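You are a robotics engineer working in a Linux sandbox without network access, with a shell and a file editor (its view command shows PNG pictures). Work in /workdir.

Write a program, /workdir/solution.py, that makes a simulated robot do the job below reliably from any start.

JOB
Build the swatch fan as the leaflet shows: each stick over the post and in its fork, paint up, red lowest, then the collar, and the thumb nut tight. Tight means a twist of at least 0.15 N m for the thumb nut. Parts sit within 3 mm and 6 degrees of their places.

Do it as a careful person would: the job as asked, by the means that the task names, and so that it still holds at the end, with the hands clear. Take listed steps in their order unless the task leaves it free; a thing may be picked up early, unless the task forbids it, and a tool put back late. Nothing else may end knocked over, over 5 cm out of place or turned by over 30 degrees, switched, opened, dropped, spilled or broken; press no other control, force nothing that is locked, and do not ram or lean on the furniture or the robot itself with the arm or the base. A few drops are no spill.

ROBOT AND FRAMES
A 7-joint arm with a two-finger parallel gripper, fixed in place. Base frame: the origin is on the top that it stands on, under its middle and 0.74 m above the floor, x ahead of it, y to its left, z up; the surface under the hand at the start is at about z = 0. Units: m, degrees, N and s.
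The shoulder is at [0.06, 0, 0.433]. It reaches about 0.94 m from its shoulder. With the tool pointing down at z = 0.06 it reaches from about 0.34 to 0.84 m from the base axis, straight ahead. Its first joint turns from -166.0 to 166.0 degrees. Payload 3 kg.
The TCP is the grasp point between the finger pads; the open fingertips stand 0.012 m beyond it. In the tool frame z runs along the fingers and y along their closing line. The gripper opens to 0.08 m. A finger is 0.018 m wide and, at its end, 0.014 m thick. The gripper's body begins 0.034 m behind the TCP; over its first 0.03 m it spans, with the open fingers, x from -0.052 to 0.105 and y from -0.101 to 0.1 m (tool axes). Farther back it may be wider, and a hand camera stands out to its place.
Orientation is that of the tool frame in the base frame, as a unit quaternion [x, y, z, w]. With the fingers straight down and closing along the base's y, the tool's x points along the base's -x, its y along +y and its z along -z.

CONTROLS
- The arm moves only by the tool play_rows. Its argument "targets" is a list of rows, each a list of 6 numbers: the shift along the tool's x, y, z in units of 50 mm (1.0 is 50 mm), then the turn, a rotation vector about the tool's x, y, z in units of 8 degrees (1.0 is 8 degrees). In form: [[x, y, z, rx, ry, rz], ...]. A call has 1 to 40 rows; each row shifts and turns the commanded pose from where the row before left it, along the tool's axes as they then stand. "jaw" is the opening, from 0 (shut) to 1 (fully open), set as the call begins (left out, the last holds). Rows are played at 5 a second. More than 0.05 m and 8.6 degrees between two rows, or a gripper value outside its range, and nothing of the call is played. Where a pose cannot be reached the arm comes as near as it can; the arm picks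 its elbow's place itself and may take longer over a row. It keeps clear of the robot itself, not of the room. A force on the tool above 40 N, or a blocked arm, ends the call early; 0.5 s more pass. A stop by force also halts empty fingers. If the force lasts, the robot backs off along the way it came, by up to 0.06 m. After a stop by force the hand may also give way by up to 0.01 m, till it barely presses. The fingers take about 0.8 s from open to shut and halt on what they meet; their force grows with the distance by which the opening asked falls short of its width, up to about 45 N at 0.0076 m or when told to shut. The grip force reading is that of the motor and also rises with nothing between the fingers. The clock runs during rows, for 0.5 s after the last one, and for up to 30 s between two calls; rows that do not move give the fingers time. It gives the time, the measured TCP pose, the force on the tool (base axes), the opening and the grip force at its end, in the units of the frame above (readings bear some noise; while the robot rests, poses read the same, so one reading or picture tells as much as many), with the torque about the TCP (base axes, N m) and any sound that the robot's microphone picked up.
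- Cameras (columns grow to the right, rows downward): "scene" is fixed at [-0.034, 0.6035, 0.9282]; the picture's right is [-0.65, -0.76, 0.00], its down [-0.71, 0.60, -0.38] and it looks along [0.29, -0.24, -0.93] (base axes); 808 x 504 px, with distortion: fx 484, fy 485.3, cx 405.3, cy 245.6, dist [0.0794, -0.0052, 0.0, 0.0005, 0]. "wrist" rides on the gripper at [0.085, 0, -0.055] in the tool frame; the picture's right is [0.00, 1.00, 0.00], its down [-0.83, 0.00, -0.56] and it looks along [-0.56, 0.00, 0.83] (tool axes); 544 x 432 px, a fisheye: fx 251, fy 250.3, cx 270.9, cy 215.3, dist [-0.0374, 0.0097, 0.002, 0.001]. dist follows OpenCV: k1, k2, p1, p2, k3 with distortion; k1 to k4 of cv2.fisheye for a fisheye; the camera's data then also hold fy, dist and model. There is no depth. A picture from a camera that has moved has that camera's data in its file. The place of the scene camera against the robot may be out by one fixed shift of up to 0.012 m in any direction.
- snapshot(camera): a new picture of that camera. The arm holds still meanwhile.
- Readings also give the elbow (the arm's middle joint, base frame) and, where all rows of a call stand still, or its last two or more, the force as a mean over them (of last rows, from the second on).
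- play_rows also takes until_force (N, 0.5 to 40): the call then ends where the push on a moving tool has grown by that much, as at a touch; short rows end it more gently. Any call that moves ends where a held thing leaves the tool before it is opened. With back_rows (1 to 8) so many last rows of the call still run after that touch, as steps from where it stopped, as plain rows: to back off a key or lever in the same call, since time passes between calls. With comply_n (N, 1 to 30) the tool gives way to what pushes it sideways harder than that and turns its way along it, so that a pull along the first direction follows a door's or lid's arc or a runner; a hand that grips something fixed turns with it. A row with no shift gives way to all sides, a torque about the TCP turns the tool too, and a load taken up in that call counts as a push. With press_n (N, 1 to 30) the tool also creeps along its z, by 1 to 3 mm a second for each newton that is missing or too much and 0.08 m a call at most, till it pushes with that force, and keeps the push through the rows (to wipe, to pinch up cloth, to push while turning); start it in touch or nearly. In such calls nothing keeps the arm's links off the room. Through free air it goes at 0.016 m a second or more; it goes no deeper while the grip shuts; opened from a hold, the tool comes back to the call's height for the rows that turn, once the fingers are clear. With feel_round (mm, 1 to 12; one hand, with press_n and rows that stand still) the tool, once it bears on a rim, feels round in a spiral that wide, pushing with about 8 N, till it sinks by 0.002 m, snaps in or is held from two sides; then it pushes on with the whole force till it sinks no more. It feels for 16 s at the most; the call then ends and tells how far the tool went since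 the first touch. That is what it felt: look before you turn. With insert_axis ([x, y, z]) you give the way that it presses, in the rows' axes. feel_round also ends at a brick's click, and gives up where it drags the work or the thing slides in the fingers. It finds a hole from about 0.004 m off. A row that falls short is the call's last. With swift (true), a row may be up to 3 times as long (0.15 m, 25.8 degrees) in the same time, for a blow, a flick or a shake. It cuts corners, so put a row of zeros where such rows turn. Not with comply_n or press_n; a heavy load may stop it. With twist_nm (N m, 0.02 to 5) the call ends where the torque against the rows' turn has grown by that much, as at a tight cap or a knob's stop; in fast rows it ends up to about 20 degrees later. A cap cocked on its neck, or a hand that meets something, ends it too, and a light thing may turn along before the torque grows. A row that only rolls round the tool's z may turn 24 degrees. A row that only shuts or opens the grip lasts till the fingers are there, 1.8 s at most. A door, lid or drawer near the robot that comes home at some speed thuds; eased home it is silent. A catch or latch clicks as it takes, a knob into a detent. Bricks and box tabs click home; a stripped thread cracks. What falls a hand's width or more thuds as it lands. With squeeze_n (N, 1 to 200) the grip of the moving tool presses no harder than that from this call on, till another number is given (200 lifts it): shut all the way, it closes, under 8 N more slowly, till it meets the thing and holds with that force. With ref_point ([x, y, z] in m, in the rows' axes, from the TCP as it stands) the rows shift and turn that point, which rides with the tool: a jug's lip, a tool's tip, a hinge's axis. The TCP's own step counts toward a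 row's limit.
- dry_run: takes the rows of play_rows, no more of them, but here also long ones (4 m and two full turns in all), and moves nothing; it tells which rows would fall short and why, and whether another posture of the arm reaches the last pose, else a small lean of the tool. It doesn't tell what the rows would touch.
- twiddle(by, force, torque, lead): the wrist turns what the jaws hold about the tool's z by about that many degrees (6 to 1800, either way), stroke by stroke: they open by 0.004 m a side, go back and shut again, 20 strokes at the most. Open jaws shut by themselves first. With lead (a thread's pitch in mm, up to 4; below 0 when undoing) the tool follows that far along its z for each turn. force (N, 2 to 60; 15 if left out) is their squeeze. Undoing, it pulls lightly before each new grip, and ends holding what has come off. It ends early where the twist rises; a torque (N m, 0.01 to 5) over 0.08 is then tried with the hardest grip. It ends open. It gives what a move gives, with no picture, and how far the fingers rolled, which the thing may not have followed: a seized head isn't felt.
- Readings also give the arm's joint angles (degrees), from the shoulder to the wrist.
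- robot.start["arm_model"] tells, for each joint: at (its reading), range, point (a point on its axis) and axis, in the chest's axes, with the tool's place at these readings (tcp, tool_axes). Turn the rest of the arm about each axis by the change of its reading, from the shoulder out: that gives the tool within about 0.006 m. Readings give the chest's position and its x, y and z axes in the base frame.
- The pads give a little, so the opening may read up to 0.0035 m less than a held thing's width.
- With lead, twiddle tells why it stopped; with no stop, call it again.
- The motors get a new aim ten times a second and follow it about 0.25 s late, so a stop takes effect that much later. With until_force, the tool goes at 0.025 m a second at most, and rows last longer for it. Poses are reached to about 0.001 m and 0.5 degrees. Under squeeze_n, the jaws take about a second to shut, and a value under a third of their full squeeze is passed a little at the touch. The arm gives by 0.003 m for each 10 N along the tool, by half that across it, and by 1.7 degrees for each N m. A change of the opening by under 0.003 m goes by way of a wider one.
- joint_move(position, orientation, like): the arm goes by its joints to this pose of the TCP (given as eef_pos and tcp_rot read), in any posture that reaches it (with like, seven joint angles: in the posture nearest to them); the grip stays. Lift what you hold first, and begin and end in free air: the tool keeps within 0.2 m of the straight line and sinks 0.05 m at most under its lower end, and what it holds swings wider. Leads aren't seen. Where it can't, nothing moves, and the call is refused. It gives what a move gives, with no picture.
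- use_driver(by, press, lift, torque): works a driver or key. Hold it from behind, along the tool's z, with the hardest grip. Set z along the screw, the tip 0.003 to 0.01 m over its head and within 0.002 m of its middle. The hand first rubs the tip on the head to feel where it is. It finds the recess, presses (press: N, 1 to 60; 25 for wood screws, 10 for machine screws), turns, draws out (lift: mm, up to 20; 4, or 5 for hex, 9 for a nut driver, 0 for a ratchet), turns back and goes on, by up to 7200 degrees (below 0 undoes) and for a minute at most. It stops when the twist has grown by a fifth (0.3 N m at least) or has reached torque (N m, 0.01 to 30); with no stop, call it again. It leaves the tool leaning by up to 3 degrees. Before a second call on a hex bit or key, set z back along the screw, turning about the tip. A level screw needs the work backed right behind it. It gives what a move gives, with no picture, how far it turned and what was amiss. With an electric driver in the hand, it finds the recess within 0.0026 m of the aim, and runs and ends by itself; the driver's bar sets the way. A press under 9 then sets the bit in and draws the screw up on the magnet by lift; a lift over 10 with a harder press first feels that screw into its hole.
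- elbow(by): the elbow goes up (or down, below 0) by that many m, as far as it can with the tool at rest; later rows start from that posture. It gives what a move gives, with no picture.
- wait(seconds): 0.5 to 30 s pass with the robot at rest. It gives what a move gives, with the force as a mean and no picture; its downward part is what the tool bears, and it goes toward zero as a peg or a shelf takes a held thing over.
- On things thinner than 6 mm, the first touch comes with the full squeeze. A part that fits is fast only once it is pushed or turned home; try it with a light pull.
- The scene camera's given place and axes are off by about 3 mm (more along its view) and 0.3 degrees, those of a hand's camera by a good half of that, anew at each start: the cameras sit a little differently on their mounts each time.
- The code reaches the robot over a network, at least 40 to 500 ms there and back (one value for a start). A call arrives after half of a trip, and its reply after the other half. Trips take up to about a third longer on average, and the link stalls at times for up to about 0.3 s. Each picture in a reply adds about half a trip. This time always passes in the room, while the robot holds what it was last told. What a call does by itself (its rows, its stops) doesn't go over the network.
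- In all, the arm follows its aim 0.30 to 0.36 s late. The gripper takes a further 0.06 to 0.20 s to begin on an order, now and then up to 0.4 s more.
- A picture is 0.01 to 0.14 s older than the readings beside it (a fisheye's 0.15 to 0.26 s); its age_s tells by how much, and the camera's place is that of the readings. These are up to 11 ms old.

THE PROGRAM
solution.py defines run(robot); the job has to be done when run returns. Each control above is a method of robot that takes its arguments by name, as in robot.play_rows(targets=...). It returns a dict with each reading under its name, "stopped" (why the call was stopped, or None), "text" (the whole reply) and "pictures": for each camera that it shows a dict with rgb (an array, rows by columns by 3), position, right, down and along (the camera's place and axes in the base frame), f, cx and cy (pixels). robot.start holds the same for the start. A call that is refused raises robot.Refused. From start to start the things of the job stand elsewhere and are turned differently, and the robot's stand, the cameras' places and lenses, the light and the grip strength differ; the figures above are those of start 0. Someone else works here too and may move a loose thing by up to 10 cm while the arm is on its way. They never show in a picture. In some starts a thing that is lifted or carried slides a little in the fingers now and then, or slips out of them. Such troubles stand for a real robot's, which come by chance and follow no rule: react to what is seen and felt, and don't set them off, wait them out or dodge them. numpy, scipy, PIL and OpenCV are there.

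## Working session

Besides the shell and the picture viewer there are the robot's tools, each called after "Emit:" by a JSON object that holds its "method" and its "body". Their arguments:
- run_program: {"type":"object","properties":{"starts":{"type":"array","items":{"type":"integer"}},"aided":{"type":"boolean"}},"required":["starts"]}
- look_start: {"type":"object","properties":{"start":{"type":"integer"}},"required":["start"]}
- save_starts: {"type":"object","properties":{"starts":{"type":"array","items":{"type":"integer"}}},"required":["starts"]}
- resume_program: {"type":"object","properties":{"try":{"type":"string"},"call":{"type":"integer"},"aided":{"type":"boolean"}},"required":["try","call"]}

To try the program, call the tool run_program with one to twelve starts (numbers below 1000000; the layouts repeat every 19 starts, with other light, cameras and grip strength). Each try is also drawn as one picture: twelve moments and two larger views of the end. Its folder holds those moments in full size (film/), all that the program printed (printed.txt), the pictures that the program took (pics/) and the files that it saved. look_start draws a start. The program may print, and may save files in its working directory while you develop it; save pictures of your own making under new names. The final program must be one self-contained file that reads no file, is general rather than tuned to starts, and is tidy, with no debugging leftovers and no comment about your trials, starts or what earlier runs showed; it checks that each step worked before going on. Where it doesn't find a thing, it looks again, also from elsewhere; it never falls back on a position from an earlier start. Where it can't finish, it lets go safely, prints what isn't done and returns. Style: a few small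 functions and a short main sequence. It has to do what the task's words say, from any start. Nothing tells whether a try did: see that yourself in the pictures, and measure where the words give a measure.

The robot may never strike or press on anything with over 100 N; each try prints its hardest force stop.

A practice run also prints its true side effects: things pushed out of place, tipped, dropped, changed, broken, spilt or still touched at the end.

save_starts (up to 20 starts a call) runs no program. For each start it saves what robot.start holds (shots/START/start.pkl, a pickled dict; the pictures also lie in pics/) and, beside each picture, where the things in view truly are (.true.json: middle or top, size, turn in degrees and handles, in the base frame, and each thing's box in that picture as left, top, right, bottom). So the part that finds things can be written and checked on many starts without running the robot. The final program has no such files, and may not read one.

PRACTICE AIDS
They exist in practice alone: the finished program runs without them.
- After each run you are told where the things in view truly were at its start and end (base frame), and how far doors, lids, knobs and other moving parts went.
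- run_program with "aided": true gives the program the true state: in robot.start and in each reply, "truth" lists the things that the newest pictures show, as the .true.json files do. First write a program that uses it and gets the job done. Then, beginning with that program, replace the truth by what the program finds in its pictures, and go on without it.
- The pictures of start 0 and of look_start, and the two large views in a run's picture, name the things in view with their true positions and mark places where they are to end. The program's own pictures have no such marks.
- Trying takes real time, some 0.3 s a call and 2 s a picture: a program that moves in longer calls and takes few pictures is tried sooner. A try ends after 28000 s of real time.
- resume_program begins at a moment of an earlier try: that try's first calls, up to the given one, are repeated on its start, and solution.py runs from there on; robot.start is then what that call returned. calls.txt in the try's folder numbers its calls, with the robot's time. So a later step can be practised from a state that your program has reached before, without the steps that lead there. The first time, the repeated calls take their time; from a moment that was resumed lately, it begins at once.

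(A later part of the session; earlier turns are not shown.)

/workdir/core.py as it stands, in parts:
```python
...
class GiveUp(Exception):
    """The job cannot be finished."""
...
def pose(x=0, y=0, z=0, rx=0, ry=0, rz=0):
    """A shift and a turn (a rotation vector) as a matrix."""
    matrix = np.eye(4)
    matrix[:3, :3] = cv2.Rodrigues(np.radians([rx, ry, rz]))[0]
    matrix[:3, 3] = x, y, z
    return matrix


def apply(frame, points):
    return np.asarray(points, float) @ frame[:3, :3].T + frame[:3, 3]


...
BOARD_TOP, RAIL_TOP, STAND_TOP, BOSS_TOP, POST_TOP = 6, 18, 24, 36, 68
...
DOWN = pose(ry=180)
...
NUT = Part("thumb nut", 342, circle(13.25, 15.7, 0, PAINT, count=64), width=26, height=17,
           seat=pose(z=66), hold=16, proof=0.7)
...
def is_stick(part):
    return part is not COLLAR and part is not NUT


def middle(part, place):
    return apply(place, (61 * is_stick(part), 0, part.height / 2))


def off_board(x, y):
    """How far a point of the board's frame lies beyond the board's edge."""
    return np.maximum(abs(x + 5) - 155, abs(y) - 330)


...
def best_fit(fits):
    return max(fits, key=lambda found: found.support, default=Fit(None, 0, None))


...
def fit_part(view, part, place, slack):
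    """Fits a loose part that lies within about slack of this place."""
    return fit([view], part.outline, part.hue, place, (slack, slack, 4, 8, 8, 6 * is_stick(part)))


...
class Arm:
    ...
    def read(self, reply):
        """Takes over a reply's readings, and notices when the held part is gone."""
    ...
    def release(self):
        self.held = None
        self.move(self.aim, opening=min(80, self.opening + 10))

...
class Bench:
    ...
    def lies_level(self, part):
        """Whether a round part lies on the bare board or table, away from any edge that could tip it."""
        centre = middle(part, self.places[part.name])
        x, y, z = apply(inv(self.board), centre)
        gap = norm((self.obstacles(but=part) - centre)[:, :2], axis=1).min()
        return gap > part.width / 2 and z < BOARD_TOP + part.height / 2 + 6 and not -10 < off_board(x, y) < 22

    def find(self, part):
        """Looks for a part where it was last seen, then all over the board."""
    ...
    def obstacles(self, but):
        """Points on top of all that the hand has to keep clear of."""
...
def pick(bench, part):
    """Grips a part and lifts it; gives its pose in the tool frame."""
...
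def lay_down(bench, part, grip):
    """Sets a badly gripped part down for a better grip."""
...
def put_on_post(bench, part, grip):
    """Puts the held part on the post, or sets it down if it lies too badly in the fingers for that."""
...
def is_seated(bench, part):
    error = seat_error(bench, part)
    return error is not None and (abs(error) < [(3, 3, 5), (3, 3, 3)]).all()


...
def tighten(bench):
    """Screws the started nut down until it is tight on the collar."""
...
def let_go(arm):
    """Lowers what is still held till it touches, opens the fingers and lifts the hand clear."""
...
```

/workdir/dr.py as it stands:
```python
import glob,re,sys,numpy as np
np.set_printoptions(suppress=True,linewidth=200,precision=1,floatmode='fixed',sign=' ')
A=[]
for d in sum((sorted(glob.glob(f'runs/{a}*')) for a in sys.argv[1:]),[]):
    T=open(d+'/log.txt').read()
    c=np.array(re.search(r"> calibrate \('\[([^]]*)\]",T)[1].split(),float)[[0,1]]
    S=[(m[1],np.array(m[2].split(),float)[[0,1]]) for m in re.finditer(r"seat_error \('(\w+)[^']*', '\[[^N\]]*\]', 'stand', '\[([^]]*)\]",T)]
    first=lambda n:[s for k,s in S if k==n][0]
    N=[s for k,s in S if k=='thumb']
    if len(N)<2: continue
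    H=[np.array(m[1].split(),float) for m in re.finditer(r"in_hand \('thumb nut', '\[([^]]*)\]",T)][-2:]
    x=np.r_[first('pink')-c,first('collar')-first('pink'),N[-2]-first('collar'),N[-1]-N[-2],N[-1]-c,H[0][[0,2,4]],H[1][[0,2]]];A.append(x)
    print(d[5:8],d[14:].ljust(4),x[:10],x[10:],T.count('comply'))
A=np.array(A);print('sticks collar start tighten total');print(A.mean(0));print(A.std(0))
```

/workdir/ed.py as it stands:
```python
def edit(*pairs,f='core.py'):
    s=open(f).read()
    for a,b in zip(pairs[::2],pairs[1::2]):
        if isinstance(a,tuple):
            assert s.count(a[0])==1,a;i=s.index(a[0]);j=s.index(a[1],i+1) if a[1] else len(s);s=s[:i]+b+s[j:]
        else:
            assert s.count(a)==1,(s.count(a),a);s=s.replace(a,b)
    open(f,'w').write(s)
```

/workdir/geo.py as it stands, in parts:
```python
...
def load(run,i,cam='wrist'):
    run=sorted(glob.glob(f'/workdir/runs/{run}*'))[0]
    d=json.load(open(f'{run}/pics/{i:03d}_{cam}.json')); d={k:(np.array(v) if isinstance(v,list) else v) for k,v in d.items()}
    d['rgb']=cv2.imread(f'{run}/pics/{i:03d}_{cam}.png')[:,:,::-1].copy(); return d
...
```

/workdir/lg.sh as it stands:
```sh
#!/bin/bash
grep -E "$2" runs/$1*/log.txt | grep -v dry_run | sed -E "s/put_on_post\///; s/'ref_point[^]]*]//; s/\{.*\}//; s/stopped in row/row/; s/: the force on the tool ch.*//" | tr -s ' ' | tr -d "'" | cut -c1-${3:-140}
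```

Emit:
{"method": "resume_program", "body": {"try": "022_start2016", "call": 228}}

```text
start 2016: the program ran to its end; ended at 467 s after 27 calls; force stops 0; side effects: none; picture: runs/023_start2016/film.png
truly, at the start (base frame, m): red swatch stick middle [0.243, -0.276, 0.021], turned 180.0 degrees; orange swatch stick middle [0.691, -0.276, 0.021], turned 180.0 degrees; yellow swatch stick middle [0.335, -0.276, 0.021], turned 180.0 degrees; green swatch stick middle [0.783, -0.276, 0.021], turned 180.0 degrees; teal swatch stick middle [0.197, -0.276, 0.021], turned 180.0 degrees; blue swatch stick middle [0.645, -0.276, 0.021], turned 180.0 degrees; purple swatch stick middle [0.737, -0.276, 0.021], turned 180.0 degrees; pink swatch stick middle [0.289, -0.276, 0.021], turned 180.0 degrees; gold collar middle [0.25, -0.191, 0.01], turned -33.0 degrees; thumb nut middle [0.372, -0.106, 0.014], turned 144.0 degrees; black work board middle [0.49, -0.265, 0.009], turned -180.0 degrees; swatch stand middle [0.49, -0.31, 0.037], turned 180.0 degrees
truly, at the end (base frame, m): red swatch stick middle [0.547, -0.29, 0.038], turned -110.0 degrees; orange swatch stick middle [0.537, -0.309, 0.041], turned -130.0 degrees; yellow swatch stick middle [0.521, -0.322, 0.043], turned -150.0 degrees; green swatch stick middle [0.5, -0.33, 0.046], turned -170.0 degrees; teal swatch stick middle [0.479, -0.329, 0.048], turned 170.0 degrees; blue swatch stick middle [0.46, -0.322, 0.05], turned 150.0 degrees; purple swatch stick middle [0.443, -0.308, 0.053], turned 130.0 degrees; pink swatch stick middle [0.433, -0.29, 0.055], turned 110.0 degrees; gold collar middle [0.491, -0.269, 0.059], turned -6.0 degrees; thumb nut middle [0.372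, -0.106, 0.014], turned 144.0 degrees; pink towel middle [0.021, -0.312, 0.027], its own corners [[0.113, -0.26, 0.003], [0.018, -0.349, 0.003], [-0.066, -0.232, 0.006], [0.134, -0.368, 0.003]], 21% lying open; black work board middle [0.49, -0.265, 0.009], turned -180.0 degrees; swatch stand middle [0.49, -0.309, 0.037], turned -180.0 degrees; leaflet middle [0.424, -0.539, 0.133], turned 178.0 degrees
elbow 415.3 [ 489.4 -269.5  124.6] [-6.5, 31.1, -21.3, 132.3, 31.8, 21.1, 35.3]
elbow 416.8 [ 489.5 -269.5  124.7] [-17.3, 29.3, -12.1, 133.3, 19.0, 18.8, 44.3]
time: 416.8
eef_pos: [0.4895, -0.2695, 0.1247]
tcp_rot: [0.708, 0.706, 0.001, 0.001]
contact_force: [-0.3, 0.0, 0.5]
ft_torque: [0.01, 0.02, 0.01]
width: 0.0307
finger_force: 0.0
joint angles: [-17.3, 29.3, -12.1, 133.3, 19.0, 18.8, 44.3]
elbow: [0.271, -0.0847, 0.6696]
out of reach, approached as far as the arm can: row 1
chest position: [0.0, 0.0, 0.4332]
chest axes: [[1.0, 0.0, 0.0], [0.0, 1.0, 0.0], [0.0, 0.0, 1.0]]
over [ 373.6 -142.6  131.1] [-12.1, 14.9, -5.8, 162.1, 25.5, 3.5, 46.6]
near [ 371.6 -105.4   52. ] [-23.5, 34.0, 10.7, 157.4, 29.2, -12.3, 46.7]
stand [ 490.3 -271.7  125.1] [-17.4, 29.4, -12.2, 132.9, 18.9, 19.2, 44.1]
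over [ 372.1 -141.3  131.5] [-13.0, 14.7, -4.7, 162.6, 26.4, 2.9, 46.2]
near [ 371.9 -105.1   51. ] [-24.3, 34.4, 11.5, 157.3, 29.4, -13.0, 46.6]
stand [ 489.3 -269.2  124.9] [-14.2, 29.6, -14.7, 133.0, 21.1, 19.6, 42.5]
at [ 196.3 -250.6   51.8] [-70.9, 35.0, 13.7, 164.0, 23.7, -19.8, 8.1]
stand [ 490.2 -272.   125.6] [-13.7, 29.8, -15.4, 132.6, 22.9, 20.0, 41.3]
at [ 782.7 -249.2   52.2] [-10.9, 75.7, -14.4, 54.2, 17.9, 52.0, 64.3]
stand [ 490.  -271.4  124.5] [-13.3, 30.0, -15.7, 132.7, 23.0, 19.7, 41.4]
Traceback (most recent call last):
  File "solution.py", line 887, in run
    try: _run(_Proxy(robot))
         ~~~~^^^^^^^^^^^^^^^
  File "solution.py", line 906, in _run
    arm.travel(bench.board@pose(x,y,52)@DOWN);show('at');arm.travel(bench.stand@pose(z=125)@DOWN);show('stand')
    ~~~~~~~~~~^^^^^^^^^^^^^^^^^^^^^^^^^^^^^^^
  File "solution.py", line 406, in travel
    self.go(goal, pace=12)
    ~~~~~~~^^^^^^^^^^^^^^^
  File "solution.py", line 398, in go
    raise Retry("the arm did not get through")
<run_path>.Retry: the arm did not get through

calls 28 time 466.3
```

```bash
cd /workdir && python3 - <<'E'
from ed import edit
edit(
'''    def unwind(self, free):
''','''    def raise_elbow(self):
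        """Lifts an elbow that hangs to one side, with which the wrist would turn over near the base."""
        for _ in range(6):
            if abs(self.joints[4]) > 25:
                self.read(self.robot.elbow(by=0.1))

    def unwind(self, free):
''',
'if abs(self.joints[4]) > 125:','if abs(self.joints[4]) > 90:',
('    def lies_level(','    def find(self, part)'),
'''    def may_be_tipped(self, part):
        """Whether this is a round part that does not lie on the bare board or table, away from any edge."""
        centre = middle(part, self.places[part.name])
        x, y, z = apply(inv(self.board), centre)
        gap = norm((self.obstacles(but=part) - centre)[:, :2], axis=1).min()
        uneven = gap < part.width / 2 or z > BOARD_TOP + part.height / 2 + 6 or -10 < off_board(x, y) < 22
        return uneven and not is_stick(part)

''',
'''        found = best_fit(fit_part(view, part, pose(z=z) @ place, 1) for z in (0, -6, 6, -14, 14))
''','''        tips = (0, -22, 22) if bench.may_be_tipped(part) else (0,)
        found = best_fit(fit_part(view, part, pose(z=z) @ place @ pose(-tip / 7, ry=tip), 1)
                         for tip, z in product(tips, (0, -6, 6, -14, 14)))
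''',
('def install(','def tighten('),
'''def install(bench, part):
    """Tries until the part sits in its place. A round part that may lie tipped is first laid flat."""
    arm = bench.arm
    for _ in range(10):
        arm.raise_elbow()
        try:
            grip = pick(bench, part)
            if bench.may_be_tipped(part):
                lay_down(bench, part, grip)
            else:
                put_on_post(bench, part, grip)
            arm.release()
        except Retry as trouble:
            print(f"{part.name}: {trouble}; trying again")
            let_go(arm)
        arm.unwind(bench.board @ pose(-100, 0, 330) @ DOWN)
        if is_seated(bench, part):
            bench.done.append(part.name)
            return
    raise GiveUp(f"the {part.name} could not be fitted")


''')
E
cat > /tmp/s.py <<'E'
    arm.unwind(bench.board @ pose(-100, 0, 330) @ DOWN); print(arm.joints, is_seated(bench,NUT))
    install(bench, NUT); tighten(bench)
E
python3 mk.py 022_start2016 9 /tmp/s.py 238; for s in 2014 2032; do ./lg.sh 022_start$s "comply|in_hand \('(thumb|collar)|start_thread play 9|slip_over play 5 .*feel" 110 | tail -14; echo; done
```

```text
runs/022_start2016 238
64 slip_over play 5 t=125 [297. 471.9 51. ] F [-3.1, -3.2, -1.1] w 11.3 the tool went since the first touch=[0
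163 slip_over play 5 t=272 [306.3 418.1 60.1] F [0.1, 1.6, 0.1] w 11.3 row 5: it sank and bears again, or is h
212 slip_over play 5 t=343 [283.8 401.1 64.9] F [-0.2, -0.4, 1.3] w 11.2 row 5: it sank and bears again, or is
 > in_hand (collar, [ 0.5 -0.2 -13.6 0. 0.7 -0.3])
 > in_hand (collar, [ 0.2 -0.1 -13.7 0. 1.9 -0.3])
 > in_hand (thumb nut, [ 2.1 -0.2 -15.8 -0.7 -11.1 0.2])
 > in_hand (thumb nut, [ 0.6 -0.1 -16. -0.4 -0.3 -0.2])
 > in_hand (thumb nut, [ 1.7 -0.1 -16.2 -0.4 -0.2 -0.2])
286 start_thread play 14 t=448 [270.8 438. 83.8] F [-1.0, 2.0, 3.4] w 25.2 
287 start_thread play 9 t=451 [271.2 437.9 85.7] F [0.2, 0.1, 0.2] w 25.2 
290 start_thread play 14 t=459 [273.2 438.2 83.8] F [0.3, 0.5, 2.7] w 25.2 
291 start_thread play 9 t=462 [272.7 437.8 85.8] F [0.0, -0.4, -0.4] w 25.2 
294 start_thread play 14 t=470 [269.8 439.2 83.3] F [3.0, -0.5, 2.4] w 24.9 
295 start_thread play 9 t=472 [269.8 439.2 83.3] F [1.0, 0.0, 0.6] w 24.9 row 4

178 slip_over play 5 t=347 [347.3 408.6 62.8] F [0.0, 0.1, 1.1] w 10.9 row 5: it sank and bears again, or is h
230 slip_over play 5 t=439 [334. 403.9 65. ] F [0.6, -0.6, 0.9] w 11.1 row 5: it sank and bears again, or is h
 > in_hand (collar, [ 1.3 0.1 -14.4 -0.1 0.3 0.1])
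 > in_hand (collar, [ 1.1 0.1 -14.5 -0. 1.2 0.1])
255 slip_over play 8 t=480 [319.6 439.9 69.8] F [0.1, -0.3, -0.5] w 19.2 
 > in_hand (thumb nut, [ 1. 0.2 -15.3 0.7 1. 0.2])
 > in_hand (thumb nut, [ 1.1 0.2 -15.5 -1. 0.4 0.3])
 > in_hand (thumb nut, [ 1.9 0.1 -15.6 -0.9 0.4 0.3])
304 start_thread play 14 t=565 [321.2 438.5 83. ] F [-0.2, -0.2, 2.5] w 24.8 
305 start_thread play 9 t=568 [321.9 438. 85.3] F [0.4, -1.2, -0.4] w 24.8 
308 start_thread play 14 t=577 [322.3 440.1 83.1] F [1.4, -0.7, 2.0] w 24.8 
309 start_thread play 9 t=580 [322.7 439.8 85.5] F [0.6, -0.4, -0.1] w 24.8 
312 start_thread play 14 t=590 [321. 439. 83.] F [-1.7, -0.9, 4.8] w 24.8 
313 start_thread play 9 t=591 [321.1 439. 83.1] F [0.1, 1.1, 0.7] w 24.8 row 3
```

Emit:
{"method": "resume_program", "body": {"try": "022_start2016", "call": 238}}

```text
start 2016: the program ran to its end; ended at 633 s after 62 calls; force stops 0; side effects: none; picture: runs/024_start2016/film.png
truly, at the start (base frame, m): red swatch stick middle [0.243, -0.276, 0.021], turned 180.0 degrees; orange swatch stick middle [0.691, -0.276, 0.021], turned 180.0 degrees; yellow swatch stick middle [0.335, -0.276, 0.021], turned 180.0 degrees; green swatch stick middle [0.783, -0.276, 0.021], turned 180.0 degrees; teal swatch stick middle [0.197, -0.276, 0.021], turned 180.0 degrees; blue swatch stick middle [0.645, -0.276, 0.021], turned 180.0 degrees; purple swatch stick middle [0.737, -0.276, 0.021], turned 180.0 degrees; pink swatch stick middle [0.289, -0.276, 0.021], turned 180.0 degrees; gold collar middle [0.25, -0.191, 0.01], turned -33.0 degrees; thumb nut middle [0.372, -0.106, 0.014], turned 144.0 degrees; black work board middle [0.49, -0.265, 0.009], turned -180.0 degrees; swatch stand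 middle [0.49, -0.31, 0.037], turned 180.0 degrees
truly, at the end (base frame, m): red swatch stick middle [0.547, -0.29, 0.039], turned -110.0 degrees; orange swatch stick middle [0.537, -0.309, 0.041], turned -130.0 degrees; yellow swatch stick middle [0.521, -0.323, 0.044], turned -150.0 degrees; green swatch stick middle [0.5, -0.33, 0.046], turned -170.0 degrees; teal swatch stick middle [0.479, -0.329, 0.048], turned 170.0 degrees; blue swatch stick middle [0.46, -0.322, 0.051], turned 150.0 degrees; purple swatch stick middle [0.443, -0.308, 0.053], turned 130.0 degrees; pink swatch stick middle [0.433, -0.29, 0.056], turned 110.0 degrees; gold collar middle [0.491, -0.269, 0.06], turned -6.0 degrees; thumb nut middle [0.49, -0.269, 0.072], turned 153.0 degrees; swatch stand middle [0.49, -0.309, 0.037], turned -180.0 degrees; black work board middle [0.49, -0.265, 0.009], turned -180.0 degrees; leaflet middle [0.424, -0.539, 0.133], turned 178.0 degrees
[-27.4, -6.2, 5.8, 142.1, 1.1, 44.0, 67.6] False
calls 63 time 632.3
```

```bash
cd /workdir && awk 'length>120{print FILENAME": "FNR": "length}' core.py; cat core.py tail.py > solution.py; python3 -c "print([s%19 for s in (3004,3005,3023,3024,3042,3002,3009,3010,3012,3013,3014,3006)])"
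```

```text
[2, 3, 2, 3, 2, 0, 7, 8, 10, 11, 12, 4]
```

Emit:
{"method": "run_program", "body": {"starts": [3004,3005,3023,3024,3042,3002,3009,3010,3012,3013,3014,3006]}}

```text
start 3004: the program ran to its end; ended at 635 s after 347 calls; force stops 0; side effects: none; picture: runs/025_start3004/film.png
truly, at the start (base frame, m): red swatch stick middle [0.243, -0.276, 0.021], turned 180.0 degrees; orange swatch stick middle [0.691, -0.276, 0.021], turned 180.0 degrees; yellow swatch stick middle [0.335, -0.276, 0.021], turned 180.0 degrees; green swatch stick middle [0.783, -0.276, 0.021], turned 180.0 degrees; teal swatch stick middle [0.197, -0.276, 0.021], turned 180.0 degrees; blue swatch stick middle [0.645, -0.276, 0.021], turned 180.0 degrees; purple swatch stick middle [0.737, -0.276, 0.021], turned 180.0 degrees; pink swatch stick middle [0.289, -0.276, 0.021], turned 180.0 degrees; gold collar middle [0.25, -0.191, 0.01], turned -33.0 degrees; thumb nut middle [0.372, -0.106, 0.014], turned 144.0 degrees; black work board middle [0.49, -0.265, 0.009], turned -180.0 degrees; swatch stand middle [0.49, -0.31, 0.037], turned 180.0 degrees; leaflet middle [0.424, -0.539, 0.133], turned 178.0 degrees
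truly, at the end (base frame, m): red swatch stick middle [0.547, -0.291, 0.039], turned -110.0 degrees; orange swatch stick middle [0.536, -0.309, 0.041], turned -130.0 degrees; yellow swatch stick middle [0.521, -0.323, 0.044], turned -150.0 degrees; green swatch stick middle [0.501, -0.33, 0.046], turned -170.0 degrees; teal swatch stick middle [0.48, -0.329, 0.048], turned 170.0 degrees; blue swatch stick middle [0.459, -0.323, 0.051], turned 150.0 degrees; purple swatch stick middle [0.444, -0.308, 0.053], turned 129.0 degrees; pink swatch stick middle [0.433, -0.29, 0.056], turned 110.0 degrees; thumb nut middle [0.49, -0.27, 0.072], turned 158.0 degrees; swatch stand middle [0.49, -0.31, 0.037], turned 180.0 degrees; black work board middle [0.49, -0.265, 0.009], turned 180.0 degrees; leaflet middle [0.424, -0.539, 0.133], turned 178.0 degrees
The fan is built and the thumb nut is tight.
calls 348 time 634.9

start 3005: the program ran to its end; ended at 643 s after 312 calls; force stops 0; side effects: none; picture: runs/025_start3005/film.png
truly, at the start (base frame, m): red swatch stick middle [0.143, -0.276, 0.021], turned 180.0 degrees; orange swatch stick middle [0.591, -0.276, 0.021], turned 180.0 degrees; yellow swatch stick middle [0.235, -0.276, 0.021], turned 180.0 degrees; green swatch stick middle [0.683, -0.276, 0.021], turned 180.0 degrees; teal swatch stick middle [0.097, -0.276, 0.021], turned 180.0 degrees; blue swatch stick middle [0.545, -0.276, 0.021], turned 180.0 degrees; purple swatch stick middle [0.637, -0.276, 0.021], turned 180.0 degrees; pink swatch stick middle [0.189, -0.276, 0.021], turned 180.0 degrees; gold collar middle [0.756, -0.227, 0.004], turned -70.0 degrees; thumb nut middle [0.476, -0.168, 0.015], turned 40.0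 degrees; black work board middle [0.39, -0.265, 0.009], turned 180.0 degrees; swatch stand middle [0.39, -0.31, 0.037], turned 180.0 degrees; leaflet middle [0.343, -0.542, 0.133], turned -178.0 degrees
truly, at the end (base frame, m): red swatch stick middle [0.446, -0.289, 0.039], turned -110.0 degrees; orange swatch stick middle [0.435, -0.307, 0.041], turned -130.0 degrees; yellow swatch stick middle [0.419, -0.322, 0.044], turned -150.0 degrees; green swatch stick middle [0.399, -0.329, 0.046], turned -169.0 degrees; teal swatch stick middle [0.379, -0.329, 0.048], turned 170.0 degrees; blue swatch stick middle [0.359, -0.321, 0.051], turned 150.0 degrees; purple swatch stick middle [0.342, -0.308, 0.053], turned 131.0 degrees; pink swatch stick middle [0.331, -0.29, 0.056], turned 111.0 degrees; thumb nut middle [0.389, -0.269, 0.072], turned 39.0 degrees; swatch stand middle [0.389, -0.309, 0.037], turned -180.0 degrees; black work board middle [0.39, -0.265, 0.009], turned 180.0 degrees; leaflet middle [0.343, -0.542, 0.133], turned -178.0 degrees
The fan is built and the thumb nut is tight.
calls 313 time 642.5

start 3023: the program ran to its end; ended at 660 s after 313 calls; force stops 0; side effects: none; picture: runs/025_start3023/film.png
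truly, at the start (base frame, m): red swatch stick middle [0.243, -0.276, 0.021], turned 180.0 degrees; orange swatch stick middle [0.691, -0.276, 0.021], turned 180.0 degrees; yellow swatch stick middle [0.335, -0.276, 0.021], turned 180.0 degrees; green swatch stick middle [0.783, -0.276, 0.021], turned 180.0 degrees; teal swatch stick middle [0.197, -0.276, 0.021], turned 180.0 degrees; blue swatch stick middle [0.645, -0.276, 0.021], turned 180.0 degrees; purple swatch stick middle [0.737, -0.276, 0.021], turned 180.0 degrees; pink swatch stick middle [0.289, -0.276, 0.021], turned 180.0 degrees; gold collar middle [0.25, -0.191, 0.01], turned -33.0 degrees; thumb nut middle [0.372, -0.106, 0.014], turned 144.0 degrees; black work board middle [0.49, -0.265, 0.009], turned -180.0 degrees; swatch stand middle [0.49, -0.31, 0.037], turned 180.0 degrees; leaflet middle [0.424, -0.539, 0.133], turned 178.0 degrees
truly, at the end (base frame, m): red swatch stick middle [0.548, -0.29, 0.039], turned -110.0 degrees; orange swatch stick middle [0.537, -0.309, 0.041], turned -130.0 degrees; yellow swatch stick middle [0.52, -0.322, 0.044], turned -150.0 degrees; green swatch stick middle [0.501, -0.33, 0.046], turned -170.0 degrees; teal swatch stick middle [0.48, -0.329, 0.048], turned 170.0 degrees; blue swatch stick middle [0.46, -0.323, 0.051], turned 150.0 degrees; purple swatch stick middle [0.444, -0.308, 0.053], turned 130.0 degrees; pink swatch stick middle [0.433, -0.29, 0.056], turned 110.0 degrees; gold collar middle [0.49, -0.27, 0.06], turned -25.0 degrees; thumb nut middle [0.49, -0.269, 0.072], turned 157.0 degrees; swatch stand middle [0.49, -0.309, 0.037], turned -180.0 degrees; black work board middle [0.49, -0.265, 0.009], turned -180.0 degrees; leaflet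 middle [0.424, -0.539, 0.133], turned 178.0 degrees
The fan is built and the thumb nut is tight.
calls 314 time 659.5

start 3024: the program ran to its end; ended at 662 s after 314 calls; force stops 0; side effects: none; picture: runs/025_start3024/film.png
truly, at the start (base frame, m): red swatch stick middle [0.143, -0.276, 0.021], turned 180.0 degrees; orange swatch stick middle [0.591, -0.276, 0.021], turned 180.0 degrees; yellow swatch stick middle [0.235, -0.276, 0.021], turned 180.0 degrees; green swatch stick middle [0.683, -0.276, 0.021], turned 180.0 degrees; teal swatch stick middle [0.097, -0.276, 0.021], turned 180.0 degrees; blue swatch stick middle [0.545, -0.276, 0.021], turned 180.0 degrees; purple swatch stick middle [0.637, -0.276, 0.021], turned 180.0 degrees; pink swatch stick middle [0.189, -0.276, 0.021], turned 180.0 degrees; gold collar middle [0.756, -0.227, 0.004], turned -70.0 degrees; thumb nut middle [0.476, -0.168, 0.015], turned 40.0 degrees; leaflet middle [0.343, -0.542, 0.133], turned -178.0 degrees; swatch stand middle [0.39, -0.31, 0.037], turned 180.0 degrees; black work board middle [0.39, -0.265, 0.009], turned 180.0 degrees; pink towel middle [-0.079, -0.312, 0.027], its own corners [[0.013, -0.26, 0.003], [-0.082, -0.349, 0.003], [-0.166, -0.232, 0.006], [0.034, -0.368, 0.003]], 21% lying open
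truly, at the end (base frame, m): red swatch stick middle [0.444, -0.287, 0.039], turned -109.0 degrees; orange swatch stick middle [0.435, -0.306, 0.041], turned -129.0 degrees; yellow swatch stick middle [0.418, -0.32, 0.044], turned -149.0 degrees; green swatch stick middle [0.399, -0.327, 0.046], turned -169.0 degrees; teal swatch stick middle [0.377, -0.328, 0.048], turned 171.0 degrees; blue swatch stick middle [0.357, -0.321, 0.051], turned 151.0 degrees; purple swatch stick middle [0.341, -0.307, 0.053], turned 131.0 degrees; pink swatch stick middle [0.33, -0.289, 0.056], turned 111.0 degrees; gold collar middle [0.387, -0.268, 0.06], turned -66.0 degrees; thumb nut middle [0.387, -0.267, 0.072], turned 50.0 degrees; swatch stand middle [0.388, -0.307, 0.037], turned -179.0 degrees; black work board middle [0.39, -0.265, 0.009], turned 180.0 degrees; leaflet middle [0.343, -0.542, 0.133], turned -178.0 degrees
yellow stick: it slipped out of the fingers; trying again
The fan is built and the thumb nut is tight.
calls 315 time 661.4

start 3042: the program ran to its end; ended at 588 s after 308 calls; force stops 0; side effects: none; picture: runs/025_start3042/film.png
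truly, at the start (base frame, m): red swatch stick middle [0.243, -0.276, 0.021], turned 180.0 degrees; orange swatch stick middle [0.691, -0.276, 0.021], turned 180.0 degrees; yellow swatch stick middle [0.335, -0.276, 0.021], turned 180.0 degrees; green swatch stick middle [0.783, -0.276, 0.021], turned 180.0 degrees; teal swatch stick middle [0.197, -0.276, 0.021], turned 180.0 degrees; blue swatch stick middle [0.645, -0.276, 0.021], turned 180.0 degrees; purple swatch stick middle [0.737, -0.276, 0.021], turned 180.0 degrees; pink swatch stick middle [0.289, -0.276, 0.021], turned 180.0 degrees; gold collar middle [0.25, -0.191, 0.01], turned -33.0 degrees; thumb nut middle [0.372, -0.106, 0.014], turned 144.0 degrees; swatch stand middle [0.49, -0.31, 0.037], turned 180.0 degrees; black work board middle [0.49, -0.265, 0.009], turned -180.0 degrees; leaflet middle [0.424, -0.539, 0.133], turned 178.0 degrees
truly, at the end (base frame, m): red swatch stick middle [0.546, -0.289, 0.039], turned -109.0 degrees; orange swatch stick middle [0.536, -0.308, 0.041], turned -129.0 degrees; yellow swatch stick middle [0.52, -0.321, 0.044], turned -150.0 degrees; green swatch stick middle [0.5, -0.329, 0.046], turned -170.0 degrees; teal swatch stick middle [0.479, -0.329, 0.048], turned 170.0 degrees; blue swatch stick middle [0.46, -0.322, 0.051], turned 150.0 degrees; purple swatch stick middle [0.443, -0.309, 0.053], turned 130.0 degrees; pink swatch stick middle [0.431, -0.291, 0.056], turned 110.0 degrees; gold collar middle [0.489, -0.269, 0.06], turned -6.0 degrees; thumb nut middle [0.489, -0.269, 0.072], turned 157.0 degrees; swatch stand middle [0.489, -0.309, 0.037], turned -180.0 degrees; black work board middle [0.49, -0.265, 0.009], turned 180.0 degrees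; leaflet middle [0.424, -0.539, 0.133], turned 178.0 degrees
The fan is built and the thumb nut is tight.
calls 309 time 588.2

start 3002: the program ran to its end; ended at 581 s after 319 calls; force stops 0; side effects: none; picture: runs/025_start3002/film.png
truly, at the start (base frame, m): red swatch stick middle [0.276, 0.193, 0.021], turned -90.0 degrees; orange swatch stick middle [0.276, 0.641, 0.021], turned -90.0 degrees; yellow swatch stick middle [0.276, 0.285, 0.021], turned -90.0 degrees; green swatch stick middle [0.276, 0.733, 0.021], turned -90.0 degrees; teal swatch stick middle [0.276, 0.147, 0.021], turned -90.0 degrees; blue swatch stick middle [0.276, 0.595, 0.021], turned -90.0 degrees; purple swatch stick middle [0.276, 0.687, 0.021], turned -90.0 degrees; pink swatch stick middle [0.276, 0.239, 0.021], turned -90.0 degrees; gold collar middle [0.142, 0.637, 0.01], turned -76.0 degrees; thumb nut middle [0.104, 0.369, 0.013], turned -5.0 degrees; black work board middle [0.265, 0.44, 0.009], turned -90.0 degrees; swatch stand middle [0.31, 0.44, 0.037], turned -90.0 degrees; leaflet middle [0.539, 0.405, 0.133], turned -89.0 degrees
truly, at the end (base frame, m): red swatch stick middle [0.288, 0.495, 0.039], turned -19.0 degrees; orange swatch stick middle [0.306, 0.484, 0.041], turned -40.0 degrees; yellow swatch stick middle [0.32, 0.468, 0.044], turned -60.0 degrees; green swatch stick middle [0.328, 0.449, 0.046], turned -79.0 degrees; teal swatch stick middle [0.327, 0.428, 0.048], turned -99.0 degrees; blue swatch stick middle [0.321, 0.408, 0.051], turned -119.0 degrees; purple swatch stick middle [0.308, 0.391, 0.053], turned -139.0 degrees; pink swatch stick middle [0.289, 0.38, 0.056], turned -160.0 degrees; gold collar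 middle [0.267, 0.439, 0.06], turned -51.0 degrees; thumb nut middle [0.268, 0.438, 0.072], turned 0.0 degrees; swatch stand middle [0.308, 0.438, 0.037], turned -89.0 degrees; black work board middle [0.265, 0.44, 0.009], turned -90.0 degrees; leaflet middle [0.539, 0.405, 0.133], turned -89.0 degrees
The fan is built and the thumb nut is tight.
calls 320 time 580.5

start 3009: the program ran to its end; ended at 622 s after 309 calls; force stops 0; side effects: none; picture: runs/025_start3009/film.png
truly, at the start (base frame, m): red swatch stick middle [0.402, -0.059, 0.021], turned -135.0 degrees; orange swatch stick middle [0.719, 0.258, 0.021], turned -135.0 degrees; yellow swatch stick middle [0.467, 0.006, 0.021], turned -135.0 degrees; green swatch stick middle [0.784, 0.323, 0.021], turned -135.0 degrees; teal swatch stick middle [0.37, -0.091, 0.021], turned -135.0 degrees; blue swatch stick middle [0.687, 0.225, 0.021], turned -135.0 degrees; purple swatch stick middle [0.752, 0.29, 0.021], turned -135.0 degrees; pink swatch stick middle [0.435, -0.026, 0.021], turned -135.0 degrees; gold collar middle [0.404, 0.083, 0.01], turned 151.0 degrees; thumb nut middle [0.476, 0.265, 0.012], turned -151.0 degrees; pink towel middle [0.271, -0.241, 0.027], its own corners [[0.3, -0.139, 0.003], [0.295, -0.27, 0.003], [0.152, -0.246, 0.006], [0.39, -0.201, 0.003]], 21% lying open; leaflet middle [0.778, -0.055, 0.133], turned -137.0 degrees; swatch stand middle [0.601, 0.092, 0.037], turned -135.0 degrees
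truly, at the end (base frame, m): red swatch stick middle [0.627, 0.146, 0.039], turned -65.0 degrees; orange swatch stick middle [0.634, 0.125, 0.041], turned -85.0 degrees; yellow swatch stick middle [0.632, 0.105, 0.044], turned -104.0 degrees; green swatch stick middle [0.623, 0.085, 0.046], turned -125.0 degrees; teal swatch stick middle [0.608, 0.07, 0.048], turned -144.0 degrees; blue swatch stick middle [0.588, 0.061, 0.051], turned -165.0 degrees; purple swatch stick middle [0.567, 0.059, 0.053], turned 175.0 degrees; pink swatch stick middle [0.546, 0.065, 0.056], turned 155.0 degrees; thumb nut middle [0.572, 0.12, 0.072], turned -138.0 degrees; swatch stand middle [0.601, 0.092, 0.037], turned -135.0 degrees; black work board middle [0.569, 0.124, 0.009], turned -135.0 degrees; leaflet middle [0.778, -0.055, 0.133], turned -137.0 degrees
The fan is built and the thumb nut is tight.
calls 310 time 622.2

start 3010: the program ran to its end; ended at 631 s after 305 calls; force stops 1, the hardest at 40 N; side effects: none; picture: runs/025_start3010/film.png
truly, at the start (base frame, m): red swatch stick middle [0.326, 0.243, 0.021], turned -90.0 degrees; orange swatch stick middle [0.326, 0.691, 0.021], turned -90.0 degrees; yellow swatch stick middle [0.326, 0.335, 0.021], turned -90.0 degrees; green swatch stick middle [0.326, 0.783, 0.021], turned -90.0 degrees; teal swatch stick middle [0.326, 0.197, 0.021], turned -90.0 degrees; blue swatch stick middle [0.326, 0.645, 0.021], turned -90.0 degrees; purple swatch stick middle [0.326, 0.737, 0.021], turned -90.0 degrees; pink swatch stick middle [0.326, 0.289, 0.021], turned -90.0 degrees; gold collar middle [0.191, 0.594, 0.01], turned -175.0 degrees; thumb nut middle [0.208, 0.421, 0.015],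 turned -153.0 degrees; black work board middle [0.315, 0.49, 0.009], turned -90.0 degrees; swatch stand middle [0.36, 0.49, 0.037], turned -90.0 degrees
truly, at the end (base frame, m): red swatch stick middle [0.34, 0.548, 0.039], turned -20.0 degrees; orange swatch stick middle [0.358, 0.537, 0.041], turned -40.0 degrees; yellow swatch stick middle [0.372, 0.521, 0.044], turned -60.0 degrees; green swatch stick middle [0.379, 0.501, 0.046], turned -80.0 degrees; teal swatch stick middle [0.379, 0.48, 0.048], turned -100.0 degrees; blue swatch stick middle [0.372, 0.46, 0.051], turned -120.0 degrees; purple swatch stick middle [0.358, 0.443, 0.053], turned -140.0 degrees; pink swatch stick middle [0.34, 0.433, 0.056], turned -160.0 degrees; thumb nut middle [0.319, 0.49, 0.072], turned -138.0 degrees; swatch stand middle [0.359, 0.49, 0.037], turned -90.0 degrees; black work board middle [0.315, 0.49, 0.009], turned -90.0 degrees; leaflet middle [0.595, 0.467, 0.133], turned -91.0 degrees
The fan is built and the thumb nut is tight.
calls 306 time 631.3

start 3012: the program ran to its end; ended at 595 s after 288 calls; force stops 0; side effects: none; picture: runs/025_start3012/film.png
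truly, at the start (base frame, m): red swatch stick middle [0.402, -0.059, 0.021], turned -135.0 degrees; orange swatch stick middle [0.719, 0.258, 0.021], turned -135.0 degrees; yellow swatch stick middle [0.467, 0.006, 0.021], turned -135.0 degrees; green swatch stick middle [0.784, 0.323, 0.021], turned -135.0 degrees; teal swatch stick middle [0.37, -0.091, 0.021], turned -135.0 degrees; blue swatch stick middle [0.687, 0.225, 0.021], turned -135.0 degrees; purple swatch stick middle [0.752, 0.29, 0.021], turned -135.0 degrees; pink swatch stick middle [0.435, -0.026, 0.021], turned -135.0 degrees; gold collar middle [0.619, 0.242, 0.01], turned 170.0 degrees; thumb nut middle [0.435, 0.132, 0.015], turned 94.0 degrees; pink towel middle [0.271, -0.241, 0.027], its own corners [[0.3, -0.139, 0.003], [0.295, -0.27, 0.003], [0.152, -0.246, 0.006], [0.39, -0.201, 0.003]], 21% lying open; leaflet middle [0.701, -0.128, 0.133], turned -135.0 degrees
truly, at the end (base frame, m): red swatch stick middle [0.626, 0.148, 0.039], turned -66.0 degrees; orange swatch stick middle [0.632, 0.128, 0.041], turned -86.0 degrees; yellow swatch stick middle [0.63, 0.106, 0.044], turned -106.0 degrees; green swatch stick middle [0.621, 0.087, 0.046], turned -126.0 degrees; teal swatch stick middle [0.606, 0.072, 0.048], turned -146.0 degrees; blue swatch stick middle [0.586, 0.064, 0.051], turned -167.0 degrees; purple swatch stick middle [0.565, 0.063, 0.053], turned 174.0 degrees; pink swatch stick middle [0.544, 0.068, 0.056], turned 154.0 degrees; thumb nut middle [0.571, 0.123, 0.072], turned 28.0 degrees; swatch stand middle [0.599, 0.095, 0.037], turned -136.0 degrees; black work board middle [0.569, 0.124, 0.009], turned -135.0 degrees; leaflet middle [0.701, -0.128, 0.133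], turned -135.0 degrees
The fan is built and the thumb nut is tight.
calls 289 time 594.5

start 3013: the program ran to its end; ended at 543 s after 285 calls; force stops 0; side effects: none; picture: runs/025_start3013/film.png
truly, at the start (base frame, m): red swatch stick middle [0.402, -0.059, 0.021], turned -135.0 degrees; orange swatch stick middle [0.719, 0.258, 0.021], turned -135.0 degrees; yellow swatch stick middle [0.467, 0.006, 0.021], turned -135.0 degrees; green swatch stick middle [0.784, 0.323, 0.021], turned -135.0 degrees; teal swatch stick middle [0.37, -0.091, 0.021], turned -135.0 degrees; blue swatch stick middle [0.687, 0.225, 0.021], turned -135.0 degrees; purple swatch stick middle [0.752, 0.29, 0.021], turned -135.0 degrees; pink swatch stick middle [0.435, -0.026, 0.021], turned -135.0 degrees; gold collar middle [0.362, -0.017, 0.01], turned -80.0 degrees; thumb nut middle [0.427, 0.168, 0.015], turned 46.0 degrees; swatch stand middle [0.601, 0.092, 0.037], turned -135.0 degrees; black work board middle [0.569, 0.124, 0.009], turned -135.0 degrees; leaflet middle [0.745, -0.082, 0.133], turned -135.0 degrees
truly, at the end (base frame, m): red swatch stick middle [0.626, 0.146, 0.039], turned -65.0 degrees; orange swatch stick middle [0.632, 0.127, 0.041], turned -85.0 degrees; yellow swatch stick middle [0.629, 0.106, 0.044], turned -105.0 degrees; green swatch stick middle [0.621, 0.086, 0.046], turned -125.0 degrees; teal swatch stick middle [0.606, 0.071, 0.048], turned -145.0 degrees; blue swatch stick middle [0.587, 0.062, 0.051], turned -165.0 degrees; purple swatch stick middle [0.565, 0.061, 0.053], turned 174.0 degrees; pink swatch stick middle [0.545, 0.066, 0.056], turned 155.0 degrees; thumb nut middle [0.571, 0.121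, 0.072], turned 63.0 degrees; swatch stand middle [0.599, 0.093, 0.037], turned -135.0 degrees; black work board middle [0.569, 0.124, 0.009], turned -135.0 degrees; leaflet middle [0.745, -0.082, 0.133], turned -135.0 degrees
The fan is built and the thumb nut is tight.
calls 286 time 542.9

start 3014: the program ran to its end; ended at 505 s after 284 calls; force stops 0; side effects: none; picture: runs/025_start3014/film.png
truly, at the start (base frame, m): red swatch stick middle [0.402, -0.059, 0.021], turned -135.0 degrees; orange swatch stick middle [0.719, 0.258, 0.021], turned -135.0 degrees; yellow swatch stick middle [0.467, 0.006, 0.021], turned -135.0 degrees; green swatch stick middle [0.784, 0.323, 0.021], turned -135.0 degrees; teal swatch stick middle [0.37, -0.091, 0.021], turned -135.0 degrees; blue swatch stick middle [0.687, 0.225, 0.021], turned -135.0 degrees; purple swatch stick middle [0.752, 0.29, 0.021], turned -135.0 degrees; pink swatch stick middle [0.435, -0.026, 0.021], turned -135.0 degrees; gold collar middle [0.619, 0.247, 0.01], turned -59.0 degrees; thumb nut middle [0.553, 0.284, 0.015], turned -83.0 degrees; pink towel middle [0.271, -0.241, 0.027], its own corners [[0.3, -0.139, 0.003], [0.295, -0.27, 0.003], [0.152, -0.246, 0.006], [0.39, -0.201, 0.003]], 21% lying open; leaflet middle [0.755, -0.072, 0.133], turned -134.0 degrees; swatch stand middle [0.601, 0.092, 0.037], turned -135.0 degrees; black work board middle [0.569, 0.124, 0.009], turned -135.0 degrees
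truly, at the end (base frame, m): red swatch stick middle [0.627, 0.146, 0.039], turned -65.0 degrees; orange swatch stick middle [0.633, 0.125, 0.041], turned -85.0 degrees; yellow swatch stick middle [0.631, 0.104, 0.044], turned -105.0 degrees; green swatch stick middle [0.623, 0.084, 0.046], turned -124.0 degrees; teal swatch stick middle [0.607, 0.07, 0.048], turned -145.0 degrees; blue swatch stick middle [0.588, 0.061, 0.051], turned -165.0 degrees; purple swatch stick middle [0.567, 0.058, 0.053], turned 175.0 degrees; pink swatch stick middle [0.546, 0.063, 0.056], turned 155.0 degrees; thumb nut middle [0.572, 0.119, 0.072], turned -66.0 degrees; swatch stand middle [0.6, 0.091, 0.037], turned -135.0 degrees; black work board middle [0.569, 0.124, 0.009], turned -135.0 degrees; leaflet middle [0.755, -0.072, 0.133], turned -134.0 degrees
The fan is built and the thumb nut is tight.
calls 285 time 504.8

start 3006: the program ran to its end; ended at 577 s after 307 calls; force stops 0; side effects: none; picture: runs/025_start3006/film.png
truly, at the start (base frame, m): red swatch stick middle [0.326, 0.243, 0.021], turned -90.0 degrees; orange swatch stick middle [0.326, 0.691, 0.021], turned -90.0 degrees; yellow swatch stick middle [0.326, 0.335, 0.021], turned -90.0 degrees; green swatch stick middle [0.326, 0.783, 0.021], turned -90.0 degrees; teal swatch stick middle [0.326, 0.197, 0.021], turned -90.0 degrees; blue swatch stick middle [0.326, 0.645, 0.021], turned -90.0 degrees; purple swatch stick middle [0.326, 0.737, 0.021], turned -90.0 degrees; pink swatch stick middle [0.326, 0.289, 0.021], turned -90.0 degrees; gold collar middle [0.179, 0.316, 0.01], turned 23.0 degrees; thumb nut middle [0.213, 0.387, 0.015], turned -65.0 degrees; swatch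 stand middle [0.36, 0.49, 0.037], turned -90.0 degrees; black work board middle [0.315, 0.49, 0.009], turned -90.0 degrees; leaflet middle [0.59, 0.49, 0.133], turned -90.0 degrees; pink towel middle [0.362, 0.021, 0.027], its own corners [[0.31, 0.113, 0.003], [0.399, 0.018, 0.003], [0.282, -0.066, 0.006], [0.418, 0.134, 0.003]], 21% lying open
truly, at the end (base frame, m): red swatch stick middle [0.34, 0.546, 0.039], turned -20.0 degrees; orange swatch stick middle [0.358, 0.536, 0.041], turned -39.0 degrees; yellow swatch stick middle [0.372, 0.52, 0.044], turned -60.0 degrees; green swatch stick middle [0.379, 0.5, 0.046], turned -80.0 degrees; teal swatch stick middle [0.38, 0.479, 0.048], turned -100.0 degrees; blue swatch stick middle [0.372, 0.459, 0.051], turned -120.0 degrees; purple swatch stick middle [0.359, 0.443, 0.053], turned -140.0 degrees; pink swatch stick middle [0.34, 0.432, 0.056], turned -160.0 degrees; thumb nut middle [0.319, 0.489, 0.072], turned -47.0 degrees; swatch stand middle [0.359, 0.489, 0.037], turned -90.0 degrees; black work board middle [0.315, 0.49, 0.009], turned -90.0 degrees; leaflet middle [0.59, 0.49, 0.133], turned -90.0 degrees
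The fan is built and the thumb nut is tight.
calls 308 time 577.1
```

```bash
cd /workdir && python3 - <<'E'
import pickle,re
L=pickle.load(open('runs/025_start3010/log.pkl','rb'))
T={int(l.split()[0]):l for l in open('runs/025_start3010/log.txt') if l[0].isdigit()}
for i,(n,k,r) in enumerate(L):
    s=r.get('stopped') or ''
    if s and not re.search('as much as was aske|it sank and bears|rose to the torque',s):
        print(i,s[:300])
        for j in range(i-3,i+4): print('    ',T[j].strip()[:150])
E
python3 dr.py 025
```

```text
274 stopped in row 3: the force on the tool passed its limit at 40 N (the readings are from after the stop); the commanded pose is now the measured one
     271 put_on_post/hover play 25  t=488 [320.5 491.2  94.8] F [0.1, 0.0, -0.3] w 24.5
     272 put_on_post/hover snapshot
     273 put_on_post/start_thread/touch_post play 5  t=490 [320.5 491.   86.1] F [0.4, -0.3, -0.4] w 24.5
     274 put_on_post/start_thread/touch_post play 12 {'until_force': 3} t=491 [320.3 490.7  84.2] F [-0.2, 0.1, 0.1] w 24.6 stopped in row 3: the force on 
     275 put_on_post/start_thread play 14 {'press_n': 4, 'comply_n': 1, 'ref_point': [-0.0013849953301451592, 0.0007956999256735457, 0.015116632678975492]}
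     276 put_on_post/start_thread play 9 {'until_force': 3} t=496 [319.3 488.9  82.5] F [-0.5, 1.1, 0.6] w 24.5 stopped in row 3: the force on the tool cha
     277 install play 3 {'jaw': 0.43} t=498 [318.9 487.8  82.3] F [0.1, -0.3, 0.4] w 34.4
025 3002 [ 0.1  0.0  0.5 -0.3 -0.7 -1.7 -1.4 -0.4 -1.5 -2.4] [  0.0 -15.8  -0.8   0.5 -16.0] 3
025 3004 [-0.1 -0.1  0.8 -0.4 -0.4  0.5  0.1 -0.1  0.4 -0.1] [  2.5 -16.0  -0.9   2.9 -16.0] 2
025 3005 [ 0.2 -0.1  1.0  0.3 -1.0 -1.1 -0.6 -0.4 -0.4 -1.3] [ -1.0 -15.5   0.8  -0.4 -15.7] 2
025 3006 [-0.1  0.2  0.5 -0.2 -0.2 -0.7 -0.2 -0.2  0.0 -0.9] [  0.7 -15.4   0.2   0.9 -15.5] 1
025 3009 [-0.2  0.1  0.8 -0.2 -0.4 -0.4  0.0  0.0  0.2 -0.5] [  0.5 -15.2   0.0   0.8 -15.3] 2
025 3010 [-0.2 -0.9  0.7  0.2 -0.3  0.5 -0.4 -0.4 -0.2 -0.6] [  0.3 -14.9  -0.6   1.4 -15.1] 1
025 3012 [-0.2  0.1  0.6 -0.1  0.2 -0.1 -3.5  0.9 -2.9  0.8] [ -0.5 -16.0  -0.5  -0.0 -16.2] 2
025 3013 [-1.0 -1.7  0.5 -0.3 -0.6  1.2 -0.4  0.3 -1.5 -0.5] [  1.9 -16.2   0.1   1.8 -16.4] 2
025 3014 [ 0.1 -0.1  0.4  0.0  0.3 -0.7 -0.2 -0.7  0.6 -1.5] [ -0.6 -16.5   0.3  -0.1 -16.6] 1
025 3023 [ 0.0  0.1  0.8  0.0 -0.5 -0.5 -0.3 -0.1  0.0 -0.5] [ -1.1 -16.7  -0.1  -0.7 -16.8] 2
025 3024 [-1.3 -0.8  0.9  0.0 -1.2 -1.6 -0.3 -0.5 -1.9 -2.9] [ -1.9 -15.4   0.3  -1.4 -15.7] 2
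025 3042 [ 0.1 -0.1  0.7 -0.2 -0.3 -0.1 -0.4 -0.6  0.1 -1.0] [  0.5 -16.6  -0.8   0.8 -16.7] 2
sticks collar start tighten total
[ -0.2  -0.3   0.7  -0.1  -0.4  -0.4  -0.6  -0.2  -0.6  -1.0   0.1 -15.8  -0.2   0.5 -16.0]
[ 0.4  0.5  0.2  0.2  0.4  0.8  0.9  0.4  1.0  1.0  1.2  0.6  0.5  1.1  0.5]
```

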